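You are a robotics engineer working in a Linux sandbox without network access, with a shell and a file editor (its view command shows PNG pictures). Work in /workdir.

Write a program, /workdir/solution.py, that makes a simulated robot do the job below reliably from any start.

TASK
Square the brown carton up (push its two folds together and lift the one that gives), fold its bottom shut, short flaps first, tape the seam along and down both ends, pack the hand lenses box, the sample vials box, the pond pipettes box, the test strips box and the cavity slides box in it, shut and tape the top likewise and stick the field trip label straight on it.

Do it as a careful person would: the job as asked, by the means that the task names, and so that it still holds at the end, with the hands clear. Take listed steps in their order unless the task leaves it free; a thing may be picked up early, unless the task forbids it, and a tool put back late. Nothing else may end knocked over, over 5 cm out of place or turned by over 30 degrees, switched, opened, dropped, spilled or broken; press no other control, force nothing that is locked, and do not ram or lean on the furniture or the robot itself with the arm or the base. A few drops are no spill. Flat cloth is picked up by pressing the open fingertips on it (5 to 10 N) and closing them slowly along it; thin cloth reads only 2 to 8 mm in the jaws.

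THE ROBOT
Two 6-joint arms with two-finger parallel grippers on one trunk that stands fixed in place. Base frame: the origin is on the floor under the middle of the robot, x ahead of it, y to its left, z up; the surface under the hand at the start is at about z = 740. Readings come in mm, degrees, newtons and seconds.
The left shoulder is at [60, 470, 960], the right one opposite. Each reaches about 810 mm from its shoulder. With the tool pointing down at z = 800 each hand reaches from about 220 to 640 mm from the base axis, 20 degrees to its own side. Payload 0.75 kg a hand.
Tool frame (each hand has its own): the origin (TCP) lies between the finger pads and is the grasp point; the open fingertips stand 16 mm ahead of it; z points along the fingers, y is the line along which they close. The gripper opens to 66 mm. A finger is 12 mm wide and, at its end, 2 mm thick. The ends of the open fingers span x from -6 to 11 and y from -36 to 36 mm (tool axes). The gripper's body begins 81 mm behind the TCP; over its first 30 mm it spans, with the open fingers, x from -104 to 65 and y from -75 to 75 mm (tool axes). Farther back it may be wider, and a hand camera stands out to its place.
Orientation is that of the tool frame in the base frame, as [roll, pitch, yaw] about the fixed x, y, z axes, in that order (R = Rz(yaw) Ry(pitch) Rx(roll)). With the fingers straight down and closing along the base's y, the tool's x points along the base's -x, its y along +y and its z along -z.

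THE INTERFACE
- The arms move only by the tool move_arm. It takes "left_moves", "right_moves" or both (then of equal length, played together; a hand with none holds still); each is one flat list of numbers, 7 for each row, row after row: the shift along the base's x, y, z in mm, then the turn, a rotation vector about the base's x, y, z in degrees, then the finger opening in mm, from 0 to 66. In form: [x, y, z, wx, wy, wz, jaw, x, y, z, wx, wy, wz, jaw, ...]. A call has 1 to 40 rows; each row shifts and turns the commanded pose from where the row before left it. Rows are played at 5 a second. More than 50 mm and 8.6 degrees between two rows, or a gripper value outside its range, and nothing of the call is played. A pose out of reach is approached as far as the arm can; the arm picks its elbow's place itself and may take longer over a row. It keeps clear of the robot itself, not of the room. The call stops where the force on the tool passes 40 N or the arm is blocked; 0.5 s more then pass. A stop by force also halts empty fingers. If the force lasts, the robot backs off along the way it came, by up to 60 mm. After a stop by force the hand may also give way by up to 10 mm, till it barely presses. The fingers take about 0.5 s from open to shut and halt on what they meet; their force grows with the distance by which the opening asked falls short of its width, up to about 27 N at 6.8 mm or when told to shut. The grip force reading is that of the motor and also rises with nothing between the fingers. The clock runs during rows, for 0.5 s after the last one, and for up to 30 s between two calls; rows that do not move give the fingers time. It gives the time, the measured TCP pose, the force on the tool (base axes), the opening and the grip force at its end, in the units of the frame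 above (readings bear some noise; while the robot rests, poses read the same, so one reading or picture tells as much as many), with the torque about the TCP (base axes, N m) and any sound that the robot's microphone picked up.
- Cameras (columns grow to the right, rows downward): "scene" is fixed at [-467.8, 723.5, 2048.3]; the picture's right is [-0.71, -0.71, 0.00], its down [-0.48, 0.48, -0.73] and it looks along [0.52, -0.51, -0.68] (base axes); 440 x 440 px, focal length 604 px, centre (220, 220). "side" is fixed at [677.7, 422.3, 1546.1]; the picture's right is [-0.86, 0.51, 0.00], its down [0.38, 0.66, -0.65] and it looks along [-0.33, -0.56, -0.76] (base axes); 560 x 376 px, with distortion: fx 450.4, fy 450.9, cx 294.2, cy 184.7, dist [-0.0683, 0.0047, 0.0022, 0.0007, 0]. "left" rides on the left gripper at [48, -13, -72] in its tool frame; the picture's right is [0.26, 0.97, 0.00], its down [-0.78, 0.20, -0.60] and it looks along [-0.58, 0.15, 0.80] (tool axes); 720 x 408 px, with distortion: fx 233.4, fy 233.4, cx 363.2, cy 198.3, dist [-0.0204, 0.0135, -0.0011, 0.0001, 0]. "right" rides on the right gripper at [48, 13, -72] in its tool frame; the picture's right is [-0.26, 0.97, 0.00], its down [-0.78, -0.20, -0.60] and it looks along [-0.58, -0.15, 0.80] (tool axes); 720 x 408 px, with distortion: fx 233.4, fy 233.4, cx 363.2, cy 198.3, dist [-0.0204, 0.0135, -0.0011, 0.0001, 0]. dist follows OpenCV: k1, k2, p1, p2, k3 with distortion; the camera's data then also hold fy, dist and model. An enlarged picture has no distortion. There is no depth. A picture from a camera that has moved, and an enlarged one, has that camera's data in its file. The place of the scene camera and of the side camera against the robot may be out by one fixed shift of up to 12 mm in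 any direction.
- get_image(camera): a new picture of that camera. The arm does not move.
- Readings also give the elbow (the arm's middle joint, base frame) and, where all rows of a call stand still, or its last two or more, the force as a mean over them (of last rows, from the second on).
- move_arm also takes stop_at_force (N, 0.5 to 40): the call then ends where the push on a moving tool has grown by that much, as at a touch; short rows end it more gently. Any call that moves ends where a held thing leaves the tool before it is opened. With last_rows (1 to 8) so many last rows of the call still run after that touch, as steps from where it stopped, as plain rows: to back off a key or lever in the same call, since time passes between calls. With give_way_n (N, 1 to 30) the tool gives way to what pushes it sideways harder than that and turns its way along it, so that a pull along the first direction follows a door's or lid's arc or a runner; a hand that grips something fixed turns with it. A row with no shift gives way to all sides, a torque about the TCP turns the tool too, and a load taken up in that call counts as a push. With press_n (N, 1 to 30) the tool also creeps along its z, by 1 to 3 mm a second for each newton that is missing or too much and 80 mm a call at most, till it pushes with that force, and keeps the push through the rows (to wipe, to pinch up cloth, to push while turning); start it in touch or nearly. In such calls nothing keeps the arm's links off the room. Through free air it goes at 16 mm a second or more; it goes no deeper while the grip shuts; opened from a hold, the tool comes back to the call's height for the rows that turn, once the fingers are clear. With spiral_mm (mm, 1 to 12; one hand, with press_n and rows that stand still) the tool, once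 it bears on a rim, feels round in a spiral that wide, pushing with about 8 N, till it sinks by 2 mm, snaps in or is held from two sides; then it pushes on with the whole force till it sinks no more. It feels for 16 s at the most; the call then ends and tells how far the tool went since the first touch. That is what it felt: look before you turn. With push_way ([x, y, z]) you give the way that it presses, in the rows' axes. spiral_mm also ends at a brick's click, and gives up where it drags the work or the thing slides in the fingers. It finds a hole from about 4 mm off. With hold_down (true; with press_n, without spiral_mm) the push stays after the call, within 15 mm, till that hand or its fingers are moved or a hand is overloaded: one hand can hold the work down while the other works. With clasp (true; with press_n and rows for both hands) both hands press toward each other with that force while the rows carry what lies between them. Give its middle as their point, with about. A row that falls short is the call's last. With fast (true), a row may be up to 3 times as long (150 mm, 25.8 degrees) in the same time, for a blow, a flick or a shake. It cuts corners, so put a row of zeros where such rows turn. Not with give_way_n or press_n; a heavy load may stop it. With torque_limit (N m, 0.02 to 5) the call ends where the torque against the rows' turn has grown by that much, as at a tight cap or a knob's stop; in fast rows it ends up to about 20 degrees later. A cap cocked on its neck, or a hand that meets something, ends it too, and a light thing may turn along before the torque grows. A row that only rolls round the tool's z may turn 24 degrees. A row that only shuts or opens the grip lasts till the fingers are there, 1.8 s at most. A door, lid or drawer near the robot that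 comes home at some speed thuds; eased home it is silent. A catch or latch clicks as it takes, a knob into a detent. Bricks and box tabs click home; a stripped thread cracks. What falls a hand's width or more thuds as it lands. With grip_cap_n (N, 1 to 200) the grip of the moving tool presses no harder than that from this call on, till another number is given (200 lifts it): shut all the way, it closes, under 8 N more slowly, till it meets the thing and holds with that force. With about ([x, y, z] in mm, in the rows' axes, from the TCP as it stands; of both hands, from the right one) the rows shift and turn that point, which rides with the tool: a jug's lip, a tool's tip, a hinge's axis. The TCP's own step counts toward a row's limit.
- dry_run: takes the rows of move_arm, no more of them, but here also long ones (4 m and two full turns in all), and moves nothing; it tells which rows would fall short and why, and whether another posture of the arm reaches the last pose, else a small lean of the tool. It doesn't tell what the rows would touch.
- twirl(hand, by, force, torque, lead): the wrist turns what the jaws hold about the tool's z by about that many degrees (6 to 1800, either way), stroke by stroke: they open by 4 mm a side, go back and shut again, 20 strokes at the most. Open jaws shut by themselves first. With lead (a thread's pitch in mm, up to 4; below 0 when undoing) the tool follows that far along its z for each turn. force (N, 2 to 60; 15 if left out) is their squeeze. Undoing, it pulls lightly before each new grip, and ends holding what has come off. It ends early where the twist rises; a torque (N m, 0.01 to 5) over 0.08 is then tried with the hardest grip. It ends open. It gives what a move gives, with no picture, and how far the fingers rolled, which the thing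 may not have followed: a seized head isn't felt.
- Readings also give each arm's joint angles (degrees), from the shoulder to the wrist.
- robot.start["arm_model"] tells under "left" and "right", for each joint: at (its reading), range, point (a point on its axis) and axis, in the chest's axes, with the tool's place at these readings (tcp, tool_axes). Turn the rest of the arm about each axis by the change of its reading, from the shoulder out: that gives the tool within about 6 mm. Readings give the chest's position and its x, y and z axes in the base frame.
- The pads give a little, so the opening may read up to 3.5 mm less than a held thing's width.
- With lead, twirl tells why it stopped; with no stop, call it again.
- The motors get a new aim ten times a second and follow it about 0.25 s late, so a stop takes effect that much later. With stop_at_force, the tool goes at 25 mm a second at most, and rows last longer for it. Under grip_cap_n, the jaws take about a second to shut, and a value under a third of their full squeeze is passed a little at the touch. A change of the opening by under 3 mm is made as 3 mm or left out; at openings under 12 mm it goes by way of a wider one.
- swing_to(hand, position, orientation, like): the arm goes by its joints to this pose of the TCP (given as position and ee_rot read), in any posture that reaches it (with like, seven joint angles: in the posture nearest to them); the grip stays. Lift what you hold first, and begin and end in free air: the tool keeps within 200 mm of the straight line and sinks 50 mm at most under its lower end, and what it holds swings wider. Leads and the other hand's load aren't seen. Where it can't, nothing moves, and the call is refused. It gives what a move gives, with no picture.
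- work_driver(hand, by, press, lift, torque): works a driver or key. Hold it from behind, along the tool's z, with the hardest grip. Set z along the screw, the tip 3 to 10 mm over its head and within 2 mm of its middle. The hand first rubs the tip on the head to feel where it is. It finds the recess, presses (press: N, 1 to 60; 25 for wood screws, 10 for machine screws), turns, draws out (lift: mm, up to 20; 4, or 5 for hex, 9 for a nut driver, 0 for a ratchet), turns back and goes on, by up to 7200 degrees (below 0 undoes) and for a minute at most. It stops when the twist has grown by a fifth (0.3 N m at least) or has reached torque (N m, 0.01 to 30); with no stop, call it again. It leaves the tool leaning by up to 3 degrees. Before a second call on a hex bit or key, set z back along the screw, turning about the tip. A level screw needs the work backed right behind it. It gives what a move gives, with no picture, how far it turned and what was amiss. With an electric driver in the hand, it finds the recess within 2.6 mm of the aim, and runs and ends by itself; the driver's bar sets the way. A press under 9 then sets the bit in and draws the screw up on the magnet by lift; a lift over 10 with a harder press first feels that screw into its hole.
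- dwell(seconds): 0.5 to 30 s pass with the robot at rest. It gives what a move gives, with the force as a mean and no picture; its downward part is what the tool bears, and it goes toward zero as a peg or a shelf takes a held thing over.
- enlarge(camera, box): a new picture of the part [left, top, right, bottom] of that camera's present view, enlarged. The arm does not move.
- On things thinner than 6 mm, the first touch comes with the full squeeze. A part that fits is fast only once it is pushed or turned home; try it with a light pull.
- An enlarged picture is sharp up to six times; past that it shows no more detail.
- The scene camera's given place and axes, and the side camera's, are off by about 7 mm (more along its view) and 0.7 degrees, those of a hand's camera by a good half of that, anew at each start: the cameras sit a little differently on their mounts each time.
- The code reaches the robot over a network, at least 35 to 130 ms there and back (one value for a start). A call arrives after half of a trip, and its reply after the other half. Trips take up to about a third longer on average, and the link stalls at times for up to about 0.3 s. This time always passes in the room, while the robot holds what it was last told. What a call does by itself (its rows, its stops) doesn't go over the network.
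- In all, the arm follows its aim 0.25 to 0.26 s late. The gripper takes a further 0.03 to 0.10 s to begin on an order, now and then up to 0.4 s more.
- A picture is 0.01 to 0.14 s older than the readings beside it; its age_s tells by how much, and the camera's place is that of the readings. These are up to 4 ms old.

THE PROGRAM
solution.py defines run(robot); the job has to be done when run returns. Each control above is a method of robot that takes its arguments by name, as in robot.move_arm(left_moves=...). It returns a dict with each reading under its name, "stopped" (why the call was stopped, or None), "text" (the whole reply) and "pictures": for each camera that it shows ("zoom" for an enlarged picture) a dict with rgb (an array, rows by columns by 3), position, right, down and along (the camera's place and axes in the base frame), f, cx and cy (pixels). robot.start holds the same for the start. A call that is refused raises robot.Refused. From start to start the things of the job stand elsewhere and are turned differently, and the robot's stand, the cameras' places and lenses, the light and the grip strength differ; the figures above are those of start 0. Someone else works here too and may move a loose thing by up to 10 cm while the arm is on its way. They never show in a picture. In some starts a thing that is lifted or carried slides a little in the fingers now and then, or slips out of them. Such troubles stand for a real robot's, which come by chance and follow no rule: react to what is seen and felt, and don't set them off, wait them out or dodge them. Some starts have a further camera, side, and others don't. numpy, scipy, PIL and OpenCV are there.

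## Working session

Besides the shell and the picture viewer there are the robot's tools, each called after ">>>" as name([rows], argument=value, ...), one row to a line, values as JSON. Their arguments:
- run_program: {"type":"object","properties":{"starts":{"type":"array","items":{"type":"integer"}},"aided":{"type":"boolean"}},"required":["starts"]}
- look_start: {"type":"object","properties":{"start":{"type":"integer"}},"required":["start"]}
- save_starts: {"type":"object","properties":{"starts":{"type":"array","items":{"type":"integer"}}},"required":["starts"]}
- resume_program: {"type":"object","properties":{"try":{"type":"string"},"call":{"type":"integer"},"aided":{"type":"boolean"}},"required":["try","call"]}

Start 0 reads:
time_s: 0.0
left_position: [347.3, 59.5, 1028.2]
left_ee_rot: [179.1, -0.6, 179.8]
left_force: [0.7, 0.7, -0.2]
left_torque: [0.0, 0.01, 0.02]
left_grip_width: 65.9
left_gripper_force: 0.1
left_joint angles: [55.0, 31.7, 0.0, 49.9, 0.0, 99.5, 54.7]
left_elbow: [179.0, 298.9, 1184.1]
right_position: [430.4, -260.4, 986.6]
right_ee_rot: [-179.7, -0.8, -179.8]
right_force: [0.3, -0.1, 0.4]
right_torque: [0.0, -0.01, 0.02]
right_grip_width: 65.9
right_gripper_force: 0.1
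right_joint angles: [29.5, 14.5, 0.0, 85.0, 0.1, 81.4, 29.2]
right_elbow: [176.0, -405.0, 1236.1]
chest position: [-0.1, -0.1, 960.0]
chest axes: [[1.0, 0.0, 0.0], [0.0, 1.0, 0.0], [0.0, 0.0, 1.0]]
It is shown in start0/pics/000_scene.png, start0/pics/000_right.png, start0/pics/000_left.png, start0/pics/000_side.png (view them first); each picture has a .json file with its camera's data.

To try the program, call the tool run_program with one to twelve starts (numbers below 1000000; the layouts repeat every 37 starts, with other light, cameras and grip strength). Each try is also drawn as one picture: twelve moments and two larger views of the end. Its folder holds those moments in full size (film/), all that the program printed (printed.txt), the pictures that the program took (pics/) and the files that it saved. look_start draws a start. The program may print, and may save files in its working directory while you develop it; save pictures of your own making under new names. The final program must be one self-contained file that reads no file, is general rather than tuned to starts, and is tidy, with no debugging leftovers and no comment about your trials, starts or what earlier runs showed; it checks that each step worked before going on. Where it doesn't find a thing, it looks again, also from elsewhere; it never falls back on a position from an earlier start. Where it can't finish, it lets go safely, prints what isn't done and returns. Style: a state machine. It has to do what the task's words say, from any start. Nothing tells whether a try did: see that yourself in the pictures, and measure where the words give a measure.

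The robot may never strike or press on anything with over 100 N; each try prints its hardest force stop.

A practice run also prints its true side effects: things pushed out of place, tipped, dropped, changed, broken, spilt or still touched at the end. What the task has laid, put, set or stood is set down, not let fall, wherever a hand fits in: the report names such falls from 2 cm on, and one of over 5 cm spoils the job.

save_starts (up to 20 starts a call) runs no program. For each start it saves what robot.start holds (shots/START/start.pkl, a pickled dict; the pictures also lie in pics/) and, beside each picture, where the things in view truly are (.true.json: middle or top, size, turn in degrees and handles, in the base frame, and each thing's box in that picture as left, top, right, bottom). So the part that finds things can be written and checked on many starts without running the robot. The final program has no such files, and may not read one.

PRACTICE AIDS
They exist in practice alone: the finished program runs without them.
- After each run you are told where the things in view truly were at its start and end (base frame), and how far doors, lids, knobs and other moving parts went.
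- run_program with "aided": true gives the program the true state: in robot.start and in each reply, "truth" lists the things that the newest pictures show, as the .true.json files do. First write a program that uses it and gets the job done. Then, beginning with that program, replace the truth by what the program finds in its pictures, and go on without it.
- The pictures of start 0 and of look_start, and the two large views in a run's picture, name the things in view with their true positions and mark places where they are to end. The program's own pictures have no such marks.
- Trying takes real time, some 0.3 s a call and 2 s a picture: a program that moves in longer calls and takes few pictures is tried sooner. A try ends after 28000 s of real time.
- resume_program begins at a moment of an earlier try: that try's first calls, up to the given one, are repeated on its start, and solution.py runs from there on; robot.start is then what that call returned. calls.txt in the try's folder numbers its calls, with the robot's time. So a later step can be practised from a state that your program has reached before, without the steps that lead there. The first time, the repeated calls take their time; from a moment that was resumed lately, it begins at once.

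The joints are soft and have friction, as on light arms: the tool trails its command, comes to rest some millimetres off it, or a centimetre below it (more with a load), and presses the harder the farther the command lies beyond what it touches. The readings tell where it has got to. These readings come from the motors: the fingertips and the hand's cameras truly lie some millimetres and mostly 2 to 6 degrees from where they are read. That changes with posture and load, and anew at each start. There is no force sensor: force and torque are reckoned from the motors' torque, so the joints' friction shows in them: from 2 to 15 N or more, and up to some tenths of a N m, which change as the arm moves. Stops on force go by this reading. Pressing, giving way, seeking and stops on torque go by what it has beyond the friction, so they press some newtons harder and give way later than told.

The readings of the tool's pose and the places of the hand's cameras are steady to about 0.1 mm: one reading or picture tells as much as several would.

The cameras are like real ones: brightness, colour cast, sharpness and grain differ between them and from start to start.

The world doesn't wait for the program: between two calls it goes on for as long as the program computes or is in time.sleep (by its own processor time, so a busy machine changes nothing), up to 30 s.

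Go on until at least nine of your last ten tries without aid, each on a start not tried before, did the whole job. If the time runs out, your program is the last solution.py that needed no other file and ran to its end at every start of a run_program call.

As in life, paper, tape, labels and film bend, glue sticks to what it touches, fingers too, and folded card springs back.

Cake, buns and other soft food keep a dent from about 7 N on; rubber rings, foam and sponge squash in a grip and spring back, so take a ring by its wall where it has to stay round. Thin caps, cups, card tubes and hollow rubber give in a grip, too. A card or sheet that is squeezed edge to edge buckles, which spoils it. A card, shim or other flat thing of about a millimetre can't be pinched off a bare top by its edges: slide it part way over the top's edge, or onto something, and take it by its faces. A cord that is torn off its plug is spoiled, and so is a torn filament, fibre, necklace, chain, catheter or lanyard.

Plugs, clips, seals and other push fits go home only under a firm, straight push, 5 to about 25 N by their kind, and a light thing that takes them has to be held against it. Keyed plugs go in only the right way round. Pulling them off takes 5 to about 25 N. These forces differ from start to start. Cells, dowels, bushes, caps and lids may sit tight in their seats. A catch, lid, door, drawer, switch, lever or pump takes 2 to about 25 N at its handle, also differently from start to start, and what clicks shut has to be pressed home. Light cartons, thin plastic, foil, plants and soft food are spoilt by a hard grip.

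```bash
cd /workdir; ls -laR . | head -50; for f in start0/pics/*.json; do echo $f; cat $f; echo; done; nproc; free -g; python3 -V; pip list 2>/dev/null
```

```text
.:
total 16
drwxr-xr-x  4 agent agent 4096 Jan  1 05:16 .
drwxr-xr-x 22 root  root  4096 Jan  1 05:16 ..
drwxr-xr-x  2 agent agent 4096 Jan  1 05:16 pics
drwxr-xr-x  3 agent agent 4096 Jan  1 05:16 start0

./pics:
total 8
drwxr-xr-x 2 agent agent 4096 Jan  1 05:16 .
drwxr-xr-x 4 agent agent 4096 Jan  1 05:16 ..

./start0:
total 12
drwxr-xr-x 3 agent agent 4096 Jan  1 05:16 .
drwxr-xr-x 4 agent agent 4096 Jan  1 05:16 ..
drwxr-xr-x 2 agent agent 4096 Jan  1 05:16 pics

./start0/pics:
total 1552
drwxr-xr-x 2 agent agent   4096 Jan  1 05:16 .
drwxr-xr-x 3 agent agent   4096 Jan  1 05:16 ..
-rw-r--r-- 1 agent agent    272 Jan  1  1970 000_left.json
-rw-r--r-- 1 agent agent 457306 Jan  1  1970 000_left.png
-rw-r--r-- 1 agent agent    277 Jan  1  1970 000_right.json
-rw-r--r-- 1 agent agent 419717 Jan  1  1970 000_right.png
-rw-r--r-- 1 agent agent    197 Jan  1  1970 000_scene.json
-rw-r--r-- 1 agent agent 325834 Jan  1  1970 000_scene.png
-rw-r--r-- 1 agent agent    274 Jan  1  1970 000_side.json
-rw-r--r-- 1 agent agent 355289 Jan  1  1970 000_side.png
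start0/pics/000_left.json
{"position": [301.3, 44.9, 1101.4], "right": [-0.252, 0.9675, 0.0182], "down": [0.782, 0.1925, 0.5929], "along": [0.5701, 0.1636, -0.8051], "f": 233.4, "cx": 363.2, "cy": 198.3, "fy": 233.4, "dist": [-0.0204, 0.0135, -0.0011, 0.0001, 0], "model": "radial", "age_s": 0.095}
start0/pics/000_right.json
{"position": [382.4, -246.7, 1059.4], "right": [0.2513, 0.9679, -0.0087], "down": [0.7841, -0.1984, 0.588], "along": [0.5674, -0.1546, -0.8088], "f": 233.4, "cx": 363.2, "cy": 198.3, "fy": 233.4, "dist": [-0.0204, 0.0135, -0.0011, 0.0001, 0], "model": "radial", "age_s": 0.079}
start0/pics/000_scene.json
{"position": [-467.8, 723.5, 2048.3], "right": [-0.7053, -0.7089, 0.0], "down": [-0.485, 0.4825, -0.7294], "along": [0.5171, -0.5144, -0.6841], "f": 604.4, "cx": 220.0, "cy": 220.0, "age_s": 0.092}
start0/pics/000_side.json
{"position": [677.7, 422.3, 1546.1], "right": [-0.8629, 0.5054, 0.0], "down": [0.3842, 0.6559, -0.6497], "along": [-0.3284, -0.5606, -0.7602], "f": 450.4, "cx": 294.2, "cy": 184.7, "fy": 450.9, "dist": [-0.0683, 0.0047, 0.0022, 0.0007, 0], "model": "radial", "age_s": 0.083}
2
               total        used        free      shared  buff/cache   available
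Mem:               3           0           3           0           0           3
Swap:              0           0           0
Python 3.13.15
```

View /workdir/start0/pics/000_scene.png

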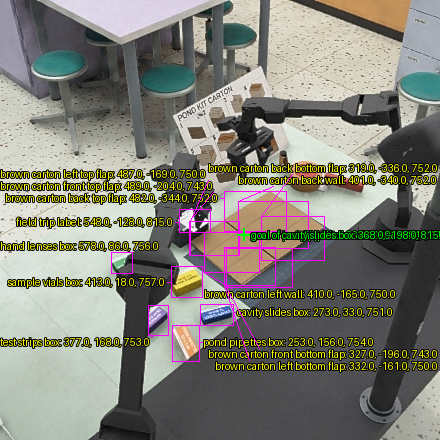

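View /workdir/start0/pics/000_side.png

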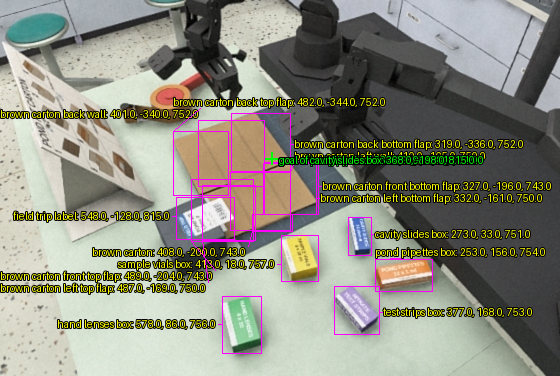

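View /workdir/start0/pics/000_left.png

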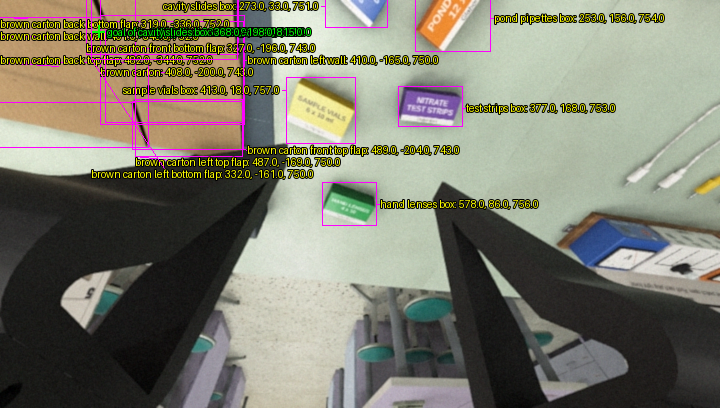

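View /workdir/start0/pics/000_right.png

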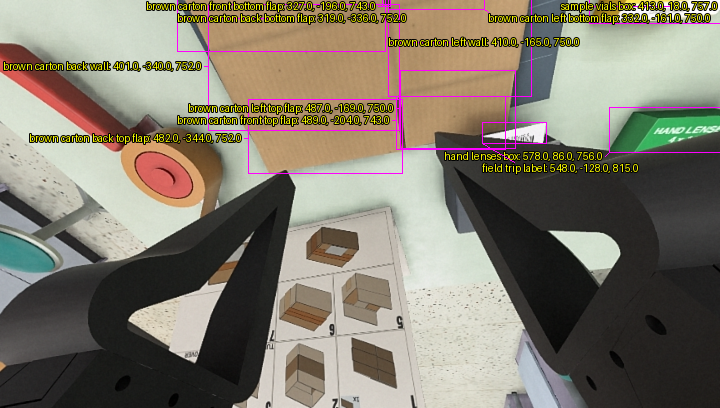

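>>> save_starts(starts=[0,1,2,3,4,5,6,7,8,9,10,11,12,13,14,15,16,17,18,19])

```text
shots/0: start.pkl, pics/000_scene.true.json, pics/000_right.true.json, pics/000_left.true.json, pics/000_side.true.json
shots/1: start.pkl, pics/000_scene.true.json, pics/000_right.true.json, pics/000_left.true.json, pics/000_side.true.json
shots/2: start.pkl, pics/000_scene.true.json, pics/000_right.true.json, pics/000_left.true.json, pics/000_side.true.json
shots/3: start.pkl, pics/000_scene.true.json, pics/000_right.true.json, pics/000_left.true.json, pics/000_side.true.json
shots/4: start.pkl, pics/000_scene.true.json, pics/000_right.true.json, pics/000_left.true.json, pics/000_side.true.json
shots/5: start.pkl, pics/000_scene.true.json, pics/000_right.true.json, pics/000_left.true.json, pics/000_side.true.json
shots/6: start.pkl, pics/000_scene.true.json, pics/000_right.true.json, pics/000_left.true.json, pics/000_side.true.json
shots/7: start.pkl, pics/000_scene.true.json, pics/000_right.true.json, pics/000_left.true.json, pics/000_side.true.json
shots/8: start.pkl, pics/000_scene.true.json, pics/000_right.true.json, pics/000_left.true.json, pics/000_side.true.json
shots/9: start.pkl, pics/000_scene.true.json, pics/000_right.true.json, pics/000_left.true.json, pics/000_side.true.json
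shots/10: start.pkl, pics/000_scene.true.json, pics/000_right.true.json, pics/000_left.true.json, pics/000_side.true.json
shots/11: start.pkl, pics/000_scene.true.json, pics/000_right.true.json, pics/000_left.true.json, pics/000_side.true.json
shots/12: start.pkl, pics/000_scene.true.json, pics/000_right.true.json, pics/000_left.true.json, pics/000_side.true.json
shots/13: start.pkl, pics/000_scene.true.json, pics/000_right.true.json, pics/000_left.true.json, pics/000_side.true.json
shots/14: start.pkl, pics/000_scene.true.json, pics/000_right.true.json, pics/000_left.true.json, pics/000_side.true.json
shots/15: start.pkl, pics/000_scene.true.json, pics/000_right.true.json, pics/000_left.true.json, pics/000_side.true.json
shots/16: start.pkl, pics/000_scene.true.json, pics/000_right.true.json, pics/000_left.true.json, pics/000_side.true.json
shots/17: start.pkl, pics/000_scene.true.json, pics/000_right.true.json, pics/000_left.true.json, pics/000_side.true.json
shots/18: start.pkl, pics/000_scene.true.json, pics/000_right.true.json, pics/000_left.true.json, pics/000_side.true.json
shots/19: start.pkl, pics/000_scene.true.json, pics/000_right.true.json, pics/000_left.true.json, pics/000_side.true.json
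```

```bash
cd /workdir; ls -la shots/0 shots/0/pics; cat shots/0/pics/000_scene.true.json; echo; python3 -c "
import pickle
s=pickle.load(open('shots/0/start.pkl','rb'))
for k,v in s.items():
    if k=='pictures': print(k,{c:{a:(b.shape if hasattr(b,'shape') else b) for a,b in p.items()} for c,p in v.items()})
    else: print(k,v)
"
```

```text
shots/0:
total 2924
drwxr-xr-x  3 agent agent    4096 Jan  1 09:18 .
drwxr-xr-x 22 agent agent    4096 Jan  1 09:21 ..
drwxr-xr-x  2 agent agent    4096 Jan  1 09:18 pics
-rw-r--r--  1 agent agent 2980351 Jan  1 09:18 start.pkl

shots/0/pics:
total 1528
drwxr-xr-x 2 agent agent   4096 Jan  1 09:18 .
drwxr-xr-x 3 agent agent   4096 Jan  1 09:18 ..
-rw-r--r-- 1 agent agent    272 Jan  1  1970 000_left.json
-rw-r--r-- 1 agent agent 452383 Jan  1  1970 000_left.png
-rw-r--r-- 1 agent agent   3286 Jan  1  1970 000_left.true.json
-rw-r--r-- 1 agent agent    277 Jan  1  1970 000_right.json
-rw-r--r-- 1 agent agent 414257 Jan  1  1970 000_right.png
-rw-r--r-- 1 agent agent   3200 Jan  1  1970 000_right.true.json
-rw-r--r-- 1 agent agent    197 Jan  1  1970 000_scene.json
-rw-r--r-- 1 agent agent 307908 Jan  1  1970 000_scene.png
-rw-r--r-- 1 agent agent   3299 Jan  1  1970 000_scene.true.json
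-rw-r--r-- 1 agent agent    274 Jan  1  1970 000_side.json
-rw-r--r-- 1 agent agent 338775 Jan  1  1970 000_side.png
-rw-r--r-- 1 agent agent   3328 Jan  1  1970 000_side.true.json
{"time_s": 0.0, "things": [{"name": "brown carton", "centre": [408.0, -200.0, 743.0], "size": [210.0, 91.0, 4.0], "yaw": -93.0, "tilt": 0, "foot_top_z": [741.0, 745.0]}, {"name": "hand lenses box", "centre": [578.0, 86.0, 756.0], "size": [86.0, 52.0, 32.0], "yaw": 77.0, "tilt": 0, "foot_top_z": [740.0, 772.0], "box": [111, 252, 132, 273]}, {"name": "brown carton inside", "top": [368.0, -198.0, 815.0], "size": [198.0, 128.0], "yaw": -93.0}, {"name": "sample vials box", "centre": [413.0, 18.0, 757.0], "size": [80.0, 54.0, 34.0], "yaw": 75.0, "tilt": 0, "foot_top_z": [740.0, 774.0], "box": [171, 266, 202, 297]}, {"name": "pond pipettes box", "centre": [253.0, 156.0, 754.0], "size": [104.0, 38.0, 28.0], "yaw": 160.0, "tilt": 0, "foot_top_z": [740.0, 768.0], "box": [172, 325, 199, 361]}, {"name": "test strips box", "centre": [377.0, 168.0, 753.0], "size": [78.0, 40.0, 26.0], "yaw": 95.0, "tilt": 0, "foot_top_z": [740.0, 766.0], "box": [148, 305, 168, 335]}, {"name": "cavity slides box", "centre": [273.0, 33.0, 751.0], "size": [82.0, 32.0, 22.0], "yaw": 64.0, "tilt": 0, "foot_top_z": [740.0, 762.0], "box": [200, 304, 233, 325]}, {"name": "field trip label", "centre": [548.0, -128.0, 815.0], "size": [64.0, 100.0, 0.0], "yaw": -90.0, "tilt": 0, "foot_top_z": [814.0, 816.0], "box": [179, 209, 210, 232]}, {"name": "brown carton back wall", "centre": [401.0, -340.0, 752.0], "moves": "turns", "axis": [-1.0, 0.05, 0.0], "pivot": [395.0, -445.0, 750.0], "now": 178.0, "shut_open": [90.0, 0.0], "box": [238, 201, 308, 248]}, {"name": "brown carton back top flap", "centre": [482.0, -344.0, 752.0], "handles": [[509.0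, -346.0, 752.0]], "moves": "turns", "axis": [0.05, 1.0, 0.0], "pivot": [446.0, -342.0, 752.0], "now": 0.0, "shut_open": [90.0, 0.0], "box": [224, 191, 286, 231]}, {"name": "brown carton front top flap", "centre": [489.0, -204.0, 743.0], "handles": [[516.0, -206.0, 743.0]], "moves": "turns", "axis": [-0.05, -1.0, 0.0], "pivot": [453.0, -203.0, 743.0], "now": 0.0, "shut_open": [90.0, 0.0], "box": [189, 221, 238, 255]}, {"name": "brown carton left wall", "centre": [410.0, -165.0, 750.0], "moves": "turns", "axis": [-1.0, 0.05, 0.0], "pivot": [406.0, -235.0, 750.0], "now": 2.0, "shut_open": [90.0, 0.0], "box": [204, 232, 259, 272]}, {"name": "brown carton left top flap", "centre": [487.0, -169.0, 750.0], "handles": [[514.0, -171.0, 750.0]], "moves": "turns", "axis": [0.05, 1.0, -0.03], "pivot": [451.0, -167.0, 750.0], "now": 0.0, "shut_open": [90.0, 0.0], "box": [190, 221, 239, 255]}, {"name": "brown carton back bottom flap", "centre": [319.0, -336.0, 752.0], "handles": [[290.0, -368.0, 752.0]], "moves": "turns", "axis": [-0.05, -1.0, 0.0], "pivot": [355.0, -338.0, 752.0], "now": 0.0, "shut_open": [90.0, 0.0], "box": [261, 216, 324, 260]}, {"name": "brown carton front bottom flap", "centre": [327.0, -196.0, 743.0], "handles": [[301.0, -161.0, 743.0]], "moves": "turns", "axis": [0.05, 1.0, 0.0], "pivot": [362.0, -198.0, 743.0], "now": 0.0, "shut_open": [90.0, 0.0], "box": [226, 248, 292, 287]}, {"name": "brown carton left bottom flap", "centre": [332.0, -161.0, 750.0], "handles": [[304.0, -182.0, 750.0]], "moves": "turns", "axis": [-0.05, -1.0, 0.03], "pivot": [368.0, -163.0, 750.0], "now": 0.0, "shut_open": [90.0, 0.0], "box": [224, 247, 275, 285]}]}
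stopped None
text time_s: 0.0
left_position: [347.3, 59.5, 1028.2]
left_ee_rot: [179.1, -0.6, 179.8]
left_force: [0.7, 0.7, -0.2]
left_torque: [0.0, 0.01, 0.02]
left_grip_width: 65.9
left_gripper_force: 0.1
left_joint angles: [55.0, 31.7, 0.0, 49.9, 0.0, 99.5, 54.7]
left_elbow: [179.0, 298.9, 1184.1]
right_position: [430.4, -260.4, 986.6]
right_ee_rot: [-179.7, -0.8, -179.8]
right_force: [0.3, -0.1, 0.4]
right_torque: [0.0, -0.01, 0.02]
right_grip_width: 65.9
right_gripper_force: 0.1
right_joint angles: [29.5, 14.5, 0.0, 85.0, 0.1, 81.4, 29.2]
right_elbow: [176.0, -405.0, 1236.1]
chest position: [-0.1, -0.1, 960.0]
chest axes: [[1.0, 0.0, 0.0], [0.0, 1.0, 0.0], [0.0, 0.0, 1.0]]
time_s 0.0
left_position [347.3, 59.5, 1028.2]
left_ee_rot [179.1, -0.6, 179.8]
left_force [0.7, 0.7, -0.2]
left_torque [0.0, 0.01, 0.02]
left_grip_width 65.9
left_gripper_force 0.1
left_joint angles [55.0, 31.7, 0.0, 49.9, 0.0, 99.5, 54.7]
left_elbow [179.0, 298.9, 1184.1]
right_position [430.4, -260.4, 986.6]
right_ee_rot [-179.7, -0.8, -179.8]
right_force [0.3, -0.1, 0.4]
right_torque [0.0, -0.01, 0.02]
right_grip_width 65.9
right_gripper_force 0.1
right_joint angles [29.5, 14.5, 0.0, 85.0, 0.1, 81.4, 29.2]
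right_elbow [176.0, -405.0, 1236.1]
chest position [-0.1, -0.1, 960.0]
chest axes [[1.0, 0.0, 0.0], [0.0, 1.0, 0.0], [0.0, 0.0, 1.0]]
pictures {'scene': {'position': (3,), 'right': (3,), 'down': (3,), 'along': (3,), 'f': 604.4, 'cx': 220.0, 'cy': 220.0, 'age_s': 0.092, 'rgb': (440, 440, 3)}, 'right': {'position': (3,), 'right': (3,), 'down': (3,), 'along': (3,), 'f': 233.4, 'cx': 363.2, 'cy': 198.3, 'fy': 233.4, 'dist': (5,), 'model': 'radial', 'age_s': 0.079, 'rgb': (408, 720, 3)}, 'left': {'position': (3,), 'right': (3,), 'down': (3,), 'along': (3,), 'f': 233.4, 'cx': 363.2, 'cy': 198.3, 'fy': 233.4, 'dist': (5,), 'model': 'radial', 'age_s': 0.095, 'rgb': (408, 720, 3)}, 'side': {'position': (3,), 'right': (3,), 'down': (3,), 'along': (3,), 'f': 450.4, 'cx': 294.2, 'cy': 184.7, 'fy': 450.9, 'dist': (5,), 'model': 'radial', 'age_s': 0.083, 'rgb': (376, 560, 3)}}
arm_model {'left': {'at': [55.02, 31.65, 0.0, 49.91, -0.02, 99.54, 54.72], 'range': [[-175.0, 175.0], [-104.0, 70.0], [0.0, 0.0], [2.0, 178.0], [-175.0, 175.0], [-105.0, 126.0], [-175.0, 175.0]], 'point': [[60.0, 470.0, -48.0], [60.0, 470.0, 0.0], [60.0, 470.0, 0.0], [179.3, 299.5, 224.1], [292.7, 137.4, 253.5], [349.4, 56.3, 268.1], [348.3, 58.0, 163.4]], 'axis': [[0.0, 0.0, -1.0], [0.8194, 0.5733, 0.0], [0.0, 0.0, 0.0], [0.8194, 0.5733, 0.0], [-0.5671, 0.8105, -0.1467], [0.8193, 0.5733, 0.0003], [0.0108, -0.016, 0.9998]], 'slides': [False, False, False, False, False, False, False], 'tcp': [347.3, 59.5, 68.4], 'tool_axes': [[-0.9999, 0.0043, 0.0101], [0.0044, 0.9999, 0.016], [-0.01, 0.016, -0.9998]]}, 'right': {'at': [29.46, 14.48, 0.0, 84.97, 0.11, 81.44, 29.17], 'range': [[-175.0, 175.0], [-104.0, 70.0], [0.0, 0.0], [2.0, 178.0], [-175.0, 175.0], [-105.0, 126.0], [-175.0, 175.0]], 'point': [[60.0, -470.0, -48.0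], [60.0, -470.0, 0.0], [60.0, -470.0, 0.0], [175.5, -404.7, 275.6], [347.3, -307.7, 242.8], [433.2, -259.2, 226.4], [431.6, -259.8, 121.6]], 'axis': [[0.0, 0.0, 1.0], [-0.4919, 0.8707, 0.0], [0.0, 0.0, 0.0], [-0.4919, 0.8707, 0.0], [0.8589, 0.4852, -0.1641], [-0.4916, 0.8708, 0.0019], [-0.0144, -0.0059, -0.9999]], 'slides': [False, False, False, False, False, False, False], 'tcp': [430.4, -260.4, 26.6], 'tool_axes': [[-0.9999, -0.004, 0.0137], [-0.0041, 1.0, -0.0059], [-0.0136, -0.0059, -0.9999]]}}
```

>>> save_starts(starts=[20,21,22,23,24,25,26,27,28,29,30,31,32,33,34,35,36])

```text
shots/20: start.pkl, pics/000_scene.true.json, pics/000_right.true.json, pics/000_left.true.json, pics/000_side.true.json
shots/21: start.pkl, pics/000_scene.true.json, pics/000_right.true.json, pics/000_left.true.json, pics/000_side.true.json
shots/22: start.pkl, pics/000_scene.true.json, pics/000_right.true.json, pics/000_left.true.json, pics/000_side.true.json
shots/23: start.pkl, pics/000_scene.true.json, pics/000_right.true.json, pics/000_left.true.json, pics/000_side.true.json
shots/24: start.pkl, pics/000_scene.true.json, pics/000_right.true.json, pics/000_left.true.json, pics/000_side.true.json
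shots/25: start.pkl, pics/000_scene.true.json, pics/000_right.true.json, pics/000_left.true.json, pics/000_side.true.json
shots/26: start.pkl, pics/000_scene.true.json, pics/000_right.true.json, pics/000_left.true.json, pics/000_side.true.json
shots/27: start.pkl, pics/000_scene.true.json, pics/000_right.true.json, pics/000_left.true.json, pics/000_side.true.json
shots/28: start.pkl, pics/000_scene.true.json, pics/000_right.true.json, pics/000_left.true.json, pics/000_side.true.json
shots/29: start.pkl, pics/000_scene.true.json, pics/000_right.true.json, pics/000_left.true.json, pics/000_side.true.json
shots/30: start.pkl, pics/000_scene.true.json, pics/000_right.true.json, pics/000_left.true.json, pics/000_side.true.json
shots/31: start.pkl, pics/000_scene.true.json, pics/000_right.true.json, pics/000_left.true.json, pics/000_side.true.json
shots/32: start.pkl, pics/000_scene.true.json, pics/000_right.true.json, pics/000_left.true.json, pics/000_side.true.json
shots/33: start.pkl, pics/000_scene.true.json, pics/000_right.true.json, pics/000_left.true.json, pics/000_side.true.json
shots/34: start.pkl, pics/000_scene.true.json, pics/000_right.true.json, pics/000_left.true.json, pics/000_side.true.json
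shots/35: start.pkl, pics/000_scene.true.json, pics/000_right.true.json, pics/000_left.true.json, pics/000_side.true.json
shots/36: start.pkl, pics/000_scene.true.json, pics/000_right.true.json, pics/000_left.true.json, pics/000_side.true.json
```

```bash
cd /workdir; mkdir -p tmp tools; cat > tools/summ.py <<'E'
import json,pickle,glob,numpy as np
for s in range(37):
    T={}
    for f in glob.glob(f'shots/{s}/pics/*.true.json'):
        for t in json.load(open(f))['things']: T[t['name']]=t
    st=pickle.load(open(f'shots/{s}/start.pkl','rb'))
    c=T['brown carton']; i=T.get('brown carton inside'); l=T.get('field trip label')
    print(s,'side' in st['pictures'],'C',c['centre'],c['size'],c['yaw'],'in',i['top'],i['size'],'L',l['centre'],l['size'],l['yaw'], [k for k in T if 'carton' not in k and 'box' not in k and 'label' not in k], len(T))
    print('    ',[(k.split()[0],t['centre'],t['size'],t['yaw']) for k,t in T.items() if k.endswith('box')])
E
python3 tools/summ.py | sed 's/\.0//g'
python3 - <<'E'
from PIL import Image
W=Image.new('RGB',(440*4,440*3))
for i in range(12):
    W.paste(Image.open(f'/workdir/shots/{i}/pics/000_scene.png'),((i%4)*440,(i//4)*440))
W.save('/workdir/tmp/a.png')
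E
```

```text
0 True C [408, -200, 743] [210, 91, 4] -93 in [368, -198, 815] [198, 128] L [548, -128, 815] [64, 100, 0] -90 [] 16
     [('hand', [578, 86, 756], [86, 52, 32], 77), ('sample', [413, 18, 757], [80, 54, 34], 75), ('pond', [253, 156, 754], [104, 38, 28], 160), ('test', [377, 168, 753], [78, 40, 26], 95), ('cavity', [273, 33, 751], [82, 32, 22], 64)]
1 True C [360, -58, 743] [210, 91, 4] -65 in [324, -74, 815] [198, 128] L [651, 80, 815] [64, 100, 0] -100 [] 16
     [('hand', [466, 359, 756], [86, 52, 32], -63), ('sample', [312, 255, 757], [80, 54, 34], -9), ('pond', [403, 153, 754], [104, 38, 28], 16), ('test', [482, 235, 753], [78, 40, 26], -13), ('cavity', [661, 203, 751], [82, 32, 22], -179)]
2 True C [264, -189, 743] [210, 91, 4] -91 in [224, -188, 815] [198, 128] L [581, -153, 815] [64, 100, 0] -95 ['red tape gun'] 16
     [('hand', [535, -9, 756], [86, 52, 32], 53), ('sample', [540, 93, 757], [80, 54, 34], -178), ('pond', [365, 237, 754], [104, 38, 28], -177), ('test', [292, 42, 753], [78, 40, 26], -160), ('cavity', [390, 66, 751], [82, 32, 22], 79)]
3 True C [352, -262, 743] [210, 91, 4] -100 in [313, -256, 815] [198, 128] L [635, -134, 815] [64, 100, 0] -106 [] 16
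     [('hand', [301, 65, 756], [86, 52, 32], 169), ('sample', [374, -25, 757], [80, 54, 34], -18), ('pond', [400, 89, 754], [104, 38, 28], -89), ('test', [520, 184, 753], [78, 40, 26], 179), ('cavity', [500, 88, 751], [82, 32, 22], 158)]
4 True C [386, -146, 743] [210, 91, 4] -72 in [348, -158, 815] [198, 128] L [596, -66, 815] [64, 100, 0] -79 [] 16
     [('hand', [314, 55, 756], [86, 52, 32], 19), ('sample', [539, 153, 757], [80, 54, 34], 14), ('pond', [361, 176, 754], [104, 38, 28], 9), ('test', [380, 287, 753], [78, 40, 26], 52), ('cavity', [492, 39, 751], [82, 32, 22], -151)]
5 True C [284, -173, 743] [210, 91, 4] -95 in [245, -170, 815] [198, 128] L [511, -57, 815] [64, 100, 0] -87 [] 16
     [('hand', [285, 153, 756], [86, 52, 32], -177), ('sample', [513, 109, 757], [80, 54, 34], 143), ('pond', [389, 139, 754], [104, 38, 28], 65), ('test', [267, 290, 753], [78, 40, 26], 147), ('cavity', [290, 66, 751], [82, 32, 22], 153)]
6 True C [358, -195, 743] [210, 91, 4] -96 in [319, -191, 815] [198, 128] L [598, -88, 815] [64, 100, 0] -112 [] 16
     [('hand', [368, 31, 756], [86, 52, 32], 90), ('sample', [491, 51, 757], [80, 54, 34], 72), ('pond', [417, 201, 754], [104, 38, 28], 137), ('test', [288, 131, 753], [78, 40, 26], 90), ('cavity', [293, 253, 751], [82, 32, 22], -77)]
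7 True C [408, -100, 743] [210, 91, 4] -104 in [370, -91, 815] [198, 128] L [632, 59, 815] [64, 100, 0] -104 [] 16
     [('hand', [546, 43, 756], [86, 52, 32], -86), ('sample', [409, 133, 757], [80, 54, 34], -12), ('pond', [219, 67, 755], [104, 38, 28], -99), ('test', [285, 196, 753], [78, 40, 26], 101), ('cavity', [420, 255, 751], [82, 32, 22], -62)]
8 True C [390, -133, 743] [210, 91, 4] -90 in [350, -133, 815] [198, 128] L [598, -108, 815] [64, 100, 0] -90 [] 16
     [('hand', [283, 62, 756], [86, 52, 32], -134), ('sample', [438, 75, 757], [80, 54, 34], 179), ('pond', [421, 240, 754], [104, 38, 28], -88), ('test', [286, 250, 753], [78, 40, 26], -109), ('cavity', [590, 115, 751], [82, 32, 22], 120)]
9 True C [371, -153, 743] [210, 91, 4] -73 in [333, -164, 815] [198, 128] L [548, -73, 815] [64, 100, 0] -93 [] 16
     [('hand', [351, 74, 756], [86, 52, 32], -146), ('sample', [476, 155, 757], [80, 54, 34], -154), ('pond', [451, 321, 754], [104, 38, 28], -28), ('test', [287, 205, 753], [78, 40, 26], -30), ('cavity', [600, 100, 751], [82, 32, 22], 0)]
10 True C [386, -222, 743] [210, 91, 4] -90 in [347, -222, 815] [198, 128] L [594, -43, 815] [64, 100, 0] -94 [] 16
     [('hand', [260, 22, 756], [86, 52, 32], 110), ('sample', [495, 161, 757], [80, 54, 34], -101), ('pond', [245, 262, 754], [104, 38, 28], 32), ('test', [484, 49, 753], [78, 40, 26], 128), ('cavity', [401, 137, 751], [82, 32, 22], 87)]
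11 True C [405, -237, 743] [210, 91, 4] -108 in [367, -225, 815] [198, 128] L [679, -133, 815] [64, 100, 0] -61 [] 16
     [('hand', [427, 16, 756], [86, 52, 32], 73), ('sample', [528, 55, 757], [80, 54, 34], 52), ('pond', [455, 187, 754], [104, 38, 28], -109), ('test', [348, -28, 753], [78, 40, 26], 92), ('cavity', [264, 0, 751], [82, 32, 22], 113)]
12 True C [397, -173, 743] [210, 91, 4] -74 in [359, -184, 815] [198, 128] L [650, -77, 815] [64, 100, 0] -91 [] 16
     [('hand', [373, 65, 756], [86, 52, 32], 18), ('sample', [575, 70, 757], [80, 54, 34], 123), ('pond', [431, 216, 754], [104, 38, 28], 109), ('test', [524, 245, 753], [78, 40, 26], 51), ('cavity', [332, 171, 751], [82, 32, 22], -12)]
13 True C [389, -190, 743] [210, 91, 4] -106 in [351, -179, 815] [198, 128] L [600, -123, 815] [64, 100, 0] -90 [] 16
     [('hand', [329, 5, 756], [86, 52, 32], -76), ('sample', [505, 170, 757], [80, 54, 34], -164), ('pond', [325, 234, 754], [104, 38, 28], 23), ('test', [246, 144, 753], [78, 40, 26], 14), ('cavity', [538, 14, 751], [82, 32, 22], -99)]
14 True C [336, -183, 743] [210, 91, 4] -87 in [297, -185, 815] [198, 128] L [647, -103, 815] [64, 100, 0] -77 [] 16
     [('hand', [561, 188, 756], [86, 52, 32], 69), ('sample', [441, 94, 757], [80, 54, 34], -130), ('pond', [420, 205, 754], [104, 38, 28], -37), ('test', [276, 224, 753], [78, 40, 26], 71), ('cavity', [327, 83, 751], [82, 32, 22], -161)]Traceback (most recent call last):
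  File "/workdir/tools/summ.py", line 7, in <module>
    c=T['brown carton']; i=T.get('brown carton inside'); l=T.get('field trip label')
      ~^^^^^^^^^^^^^^^^
KeyError: 'brown carton'
```

View /workdir/tmp/a.png

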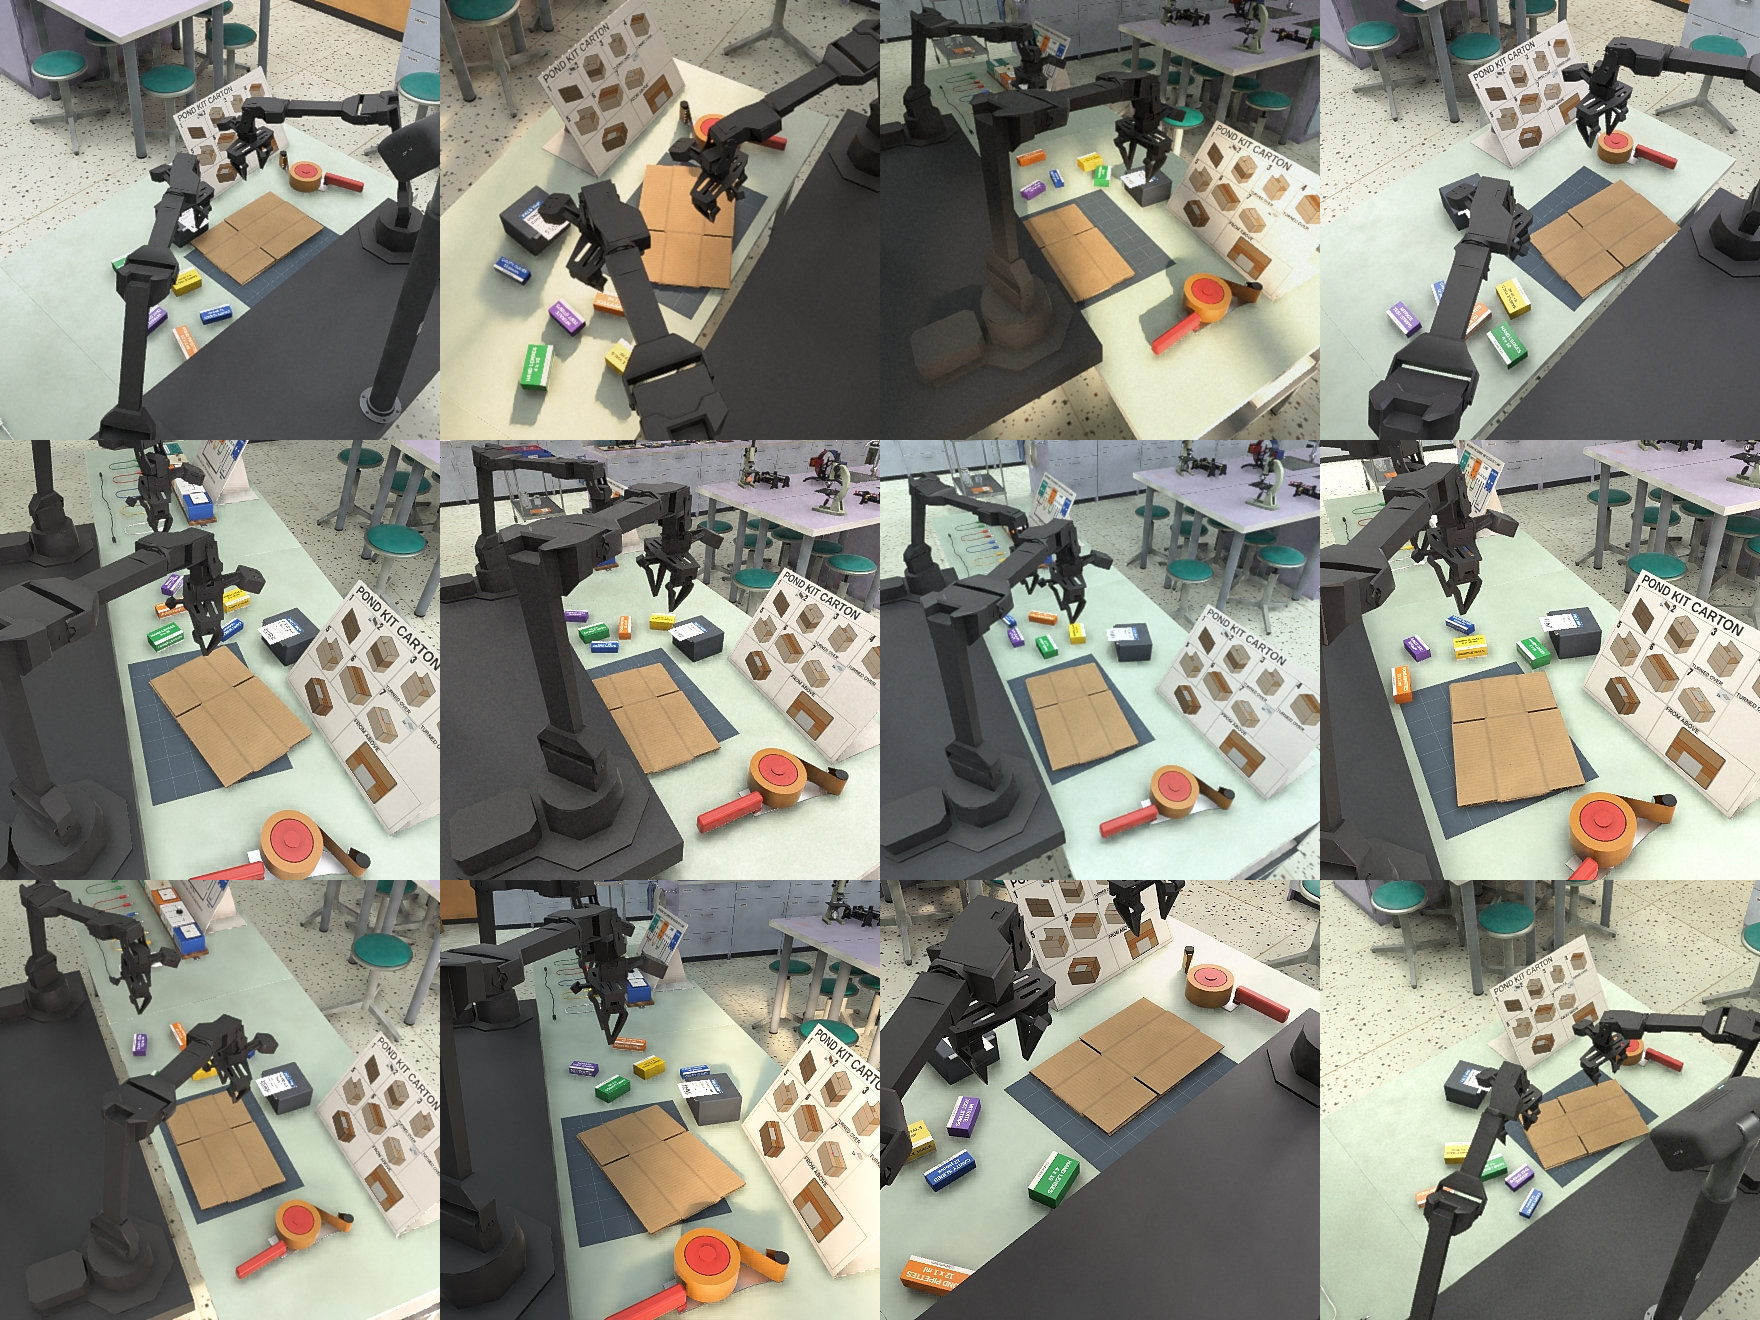

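```bash
cd /workdir; cat > tools/summ.py <<'E'
import json,pickle,glob,numpy as np
for s in range(37):
    T={}
    for f in glob.glob(f'shots/{s}/pics/*.true.json'):
        for t in json.load(open(f))['things']: T[t['name']]=t
    st=pickle.load(open(f'shots/{s}/start.pkl','rb'))
    c=T.get('brown carton',{}); i=T.get('brown carton inside'); l=T.get('field trip label',{}); g=T.get('red tape gun',{})
    print(s,int('side' in st['pictures']),'C',c.get('centre'),c.get('yaw'),'L',l.get('centre'),l.get('yaw'),'G',g.get('centre'),g.get('yaw'),'cam',st['pictures']['scene']['position'].round())
    if s in(2,15): print(g, list(T))
E
python3 tools/summ.py | sed 's/\.0//g'
cat > solution.py <<'E'
def run(robot):
    print(robot.start.get('truth'))
    print([m for m in dir(robot) if not m.startswith('_')])
    for cam,box in [('scene',[90,0,260,170])]:
        r=robot.enlarge(camera=cam,box=box)
        print(r['text'])
    r=robot.enlarge(camera='scene',box=[280,90,430,180])
E
```

```text
0 1 C [408, -200, 743] -93 L [548, -128, 815] -90 G None None cam [-468.  724. 2048.]
1 1 C [360, -58, 743] -65 L [651, 80, 815] -100 G None None cam [ -12.  649. 1946.]
2 1 C [264, -189, 743] -91 L [581, -153, 815] -95 G [435, -603, 769] 5 cam [ -13. -908. 1478.]
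{'name': 'red tape gun', 'centre': [435, -603, 769], 'size': [307, 125, 58], 'yaw': 5, 'tilt': 0, 'foot_top_z': [740, 798], 'handles': [[344, -629, 769]]} ['brown carton', 'hand lenses box', 'brown carton inside', 'sample vials box', 'pond pipettes box', 'test strips box', 'cavity slides box', 'field trip label', 'brown carton back top flap', 'brown carton right top flap', 'brown carton back wall', 'brown carton right wall', 'brown carton front top flap', 'brown carton left top flap', 'red tape gun', 'carton leaflet']
3 1 C [352, -262, 743] -100 L [635, -134, 815] -106 G None None cam [ -15.  287. 1665.]
4 1 C [386, -146, 743] -72 L [596, -66, 815] -79 G None None cam [ 234. -780. 1546.]
5 1 C [284, -173, 743] -95 L [511, -57, 815] -87 G None None cam [   6. -846. 1405.]
6 1 C [358, -195, 743] -96 L [598, -88, 815] -112 G None None cam [  86. -897. 1550.]
7 1 C [408, -100, 743] -104 L [632, 59, 815] -104 G None None cam [ 168. -811. 1448.]
8 1 C [390, -133, 743] -90 L [598, -108, 815] -90 G None None cam [ 106. -955. 1919.]
9 1 C [371, -153, 743] -73 L [548, -73, 815] -93 G None None cam [ 217. -897. 1398.]
10 1 C [386, -222, 743] -90 L [594, -43, 815] -94 G None None cam [-188.  373. 1579.]
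11 1 C [405, -237, 743] -108 L [679, -133, 815] -61 G None None cam [-415.  527. 2217.]
12 1 C [397, -173, 743] -74 L [650, -77, 815] -91 G None None cam [  251. -1018.  1894.]
13 1 C [389, -190, 743] -106 L [600, -123, 815] -90 G None None cam [-236.  400. 1503.]
14 1 C [336, -183, 743] -87 L [647, -103, 815] -77 G None None cam [ 236. -991. 1462.]
15 1 C None None L [609, -108, 815] -86 G None None cam [ 305. -913. 1502.]
{} ['hand lenses box', 'brown carton inside', 'sample vials box', 'pond pipettes box', 'test strips box', 'cavity slides box', 'field trip label', 'brown carton left bottom flap', 'brown carton front bottom flap', 'brown carton left wall', 'brown carton back bottom flap', 'brown carton back wall', 'brown carton left top flap', 'brown carton front top flap', 'brown carton right wall', 'brown carton back top flap']
16 1 C [469, -143, 743] -76 L [663, -109, 815] -89 G None None cam [ 191. -953. 1383.]
17 1 C [336, -130, 743] -96 L [562, -37, 815] -99 G None None cam [1018.  -44. 1551.]
18 1 C [394, -146, 743] -53 L [653, -79, 815] -111 G None None cam [ 292. -851. 1647.]
19 1 C [332, -103, 743] -108 L [548, -58, 815] -90 G None None cam [-214.  452. 1496.]
20 1 C [331, -160, 743] -66 L [603, -97, 815] -59 G None None cam [ 177. -731. 1684.]
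21 1 C [363, -167, 743] -118 L [611, -61, 815] -94 G None None cam [ 179.  683. 1373.]
22 1 C [283, -213, 743] -81 L [571, -150, 815] -95 G None None cam [ 210. -900. 1590.]
23 1 C [355, -166, 743] -62 L [591, 15, 815] -88 G None None cam [-276.  430. 1482.]
24 1 C [365, -126, 743] -98 L [555, -47, 815] -96 G None None cam [  83. -873. 1547.]
25 1 C [462, -268, 743] -106 L [685, -141, 815] -119 G None None cam [ 250. -981. 1513.]
26 1 C [383, -91, 743] -94 L [593, -46, 815] -93 G None None cam [-223. -660. 1424.]
27 1 C [409, -204, 743] -85 L [615, -77, 815] -103 G None None cam [-290.  348. 1380.]
28 1 C [382, -246, 743] -94 L [664, -135, 815] -104 G None None cam [  -21. -1208.  1683.]
29 1 C [332, -196, 743] -52 L [630, -75, 815] -76 G [383, -589, 769] 11 cam [-157.  301. 1535.]
30 1 C [357, -175, 743] -87 L [625, -70, 815] -111 G None None cam [   0. -845. 1412.]
31 1 C [430, -120, 743] -86 L [609, -54, 815] -87 G None None cam [ 203. -696. 1702.]
32 1 C [376, -95, 743] -59 L [566, -59, 815] -87 G None None cam [ -139. -1297.  2072.]
33 1 C [395, -158, 743] -77 L [602, -99, 815] -92 G None None cam [ 233. -807. 1634.]
34 1 C [362, -84, 743] -85 L [563, -42, 815] -81 G None None cam [-273.  509. 1378.]
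35 1 C [371, -199, 743] -82 L [595, -118, 815] -74 G None None cam [-221.  371. 1421.]
36 1 C [337, -189, 743] -75 L [564, -102, 815] -73 G None None cam [ -113. -1016.  1914.]
```

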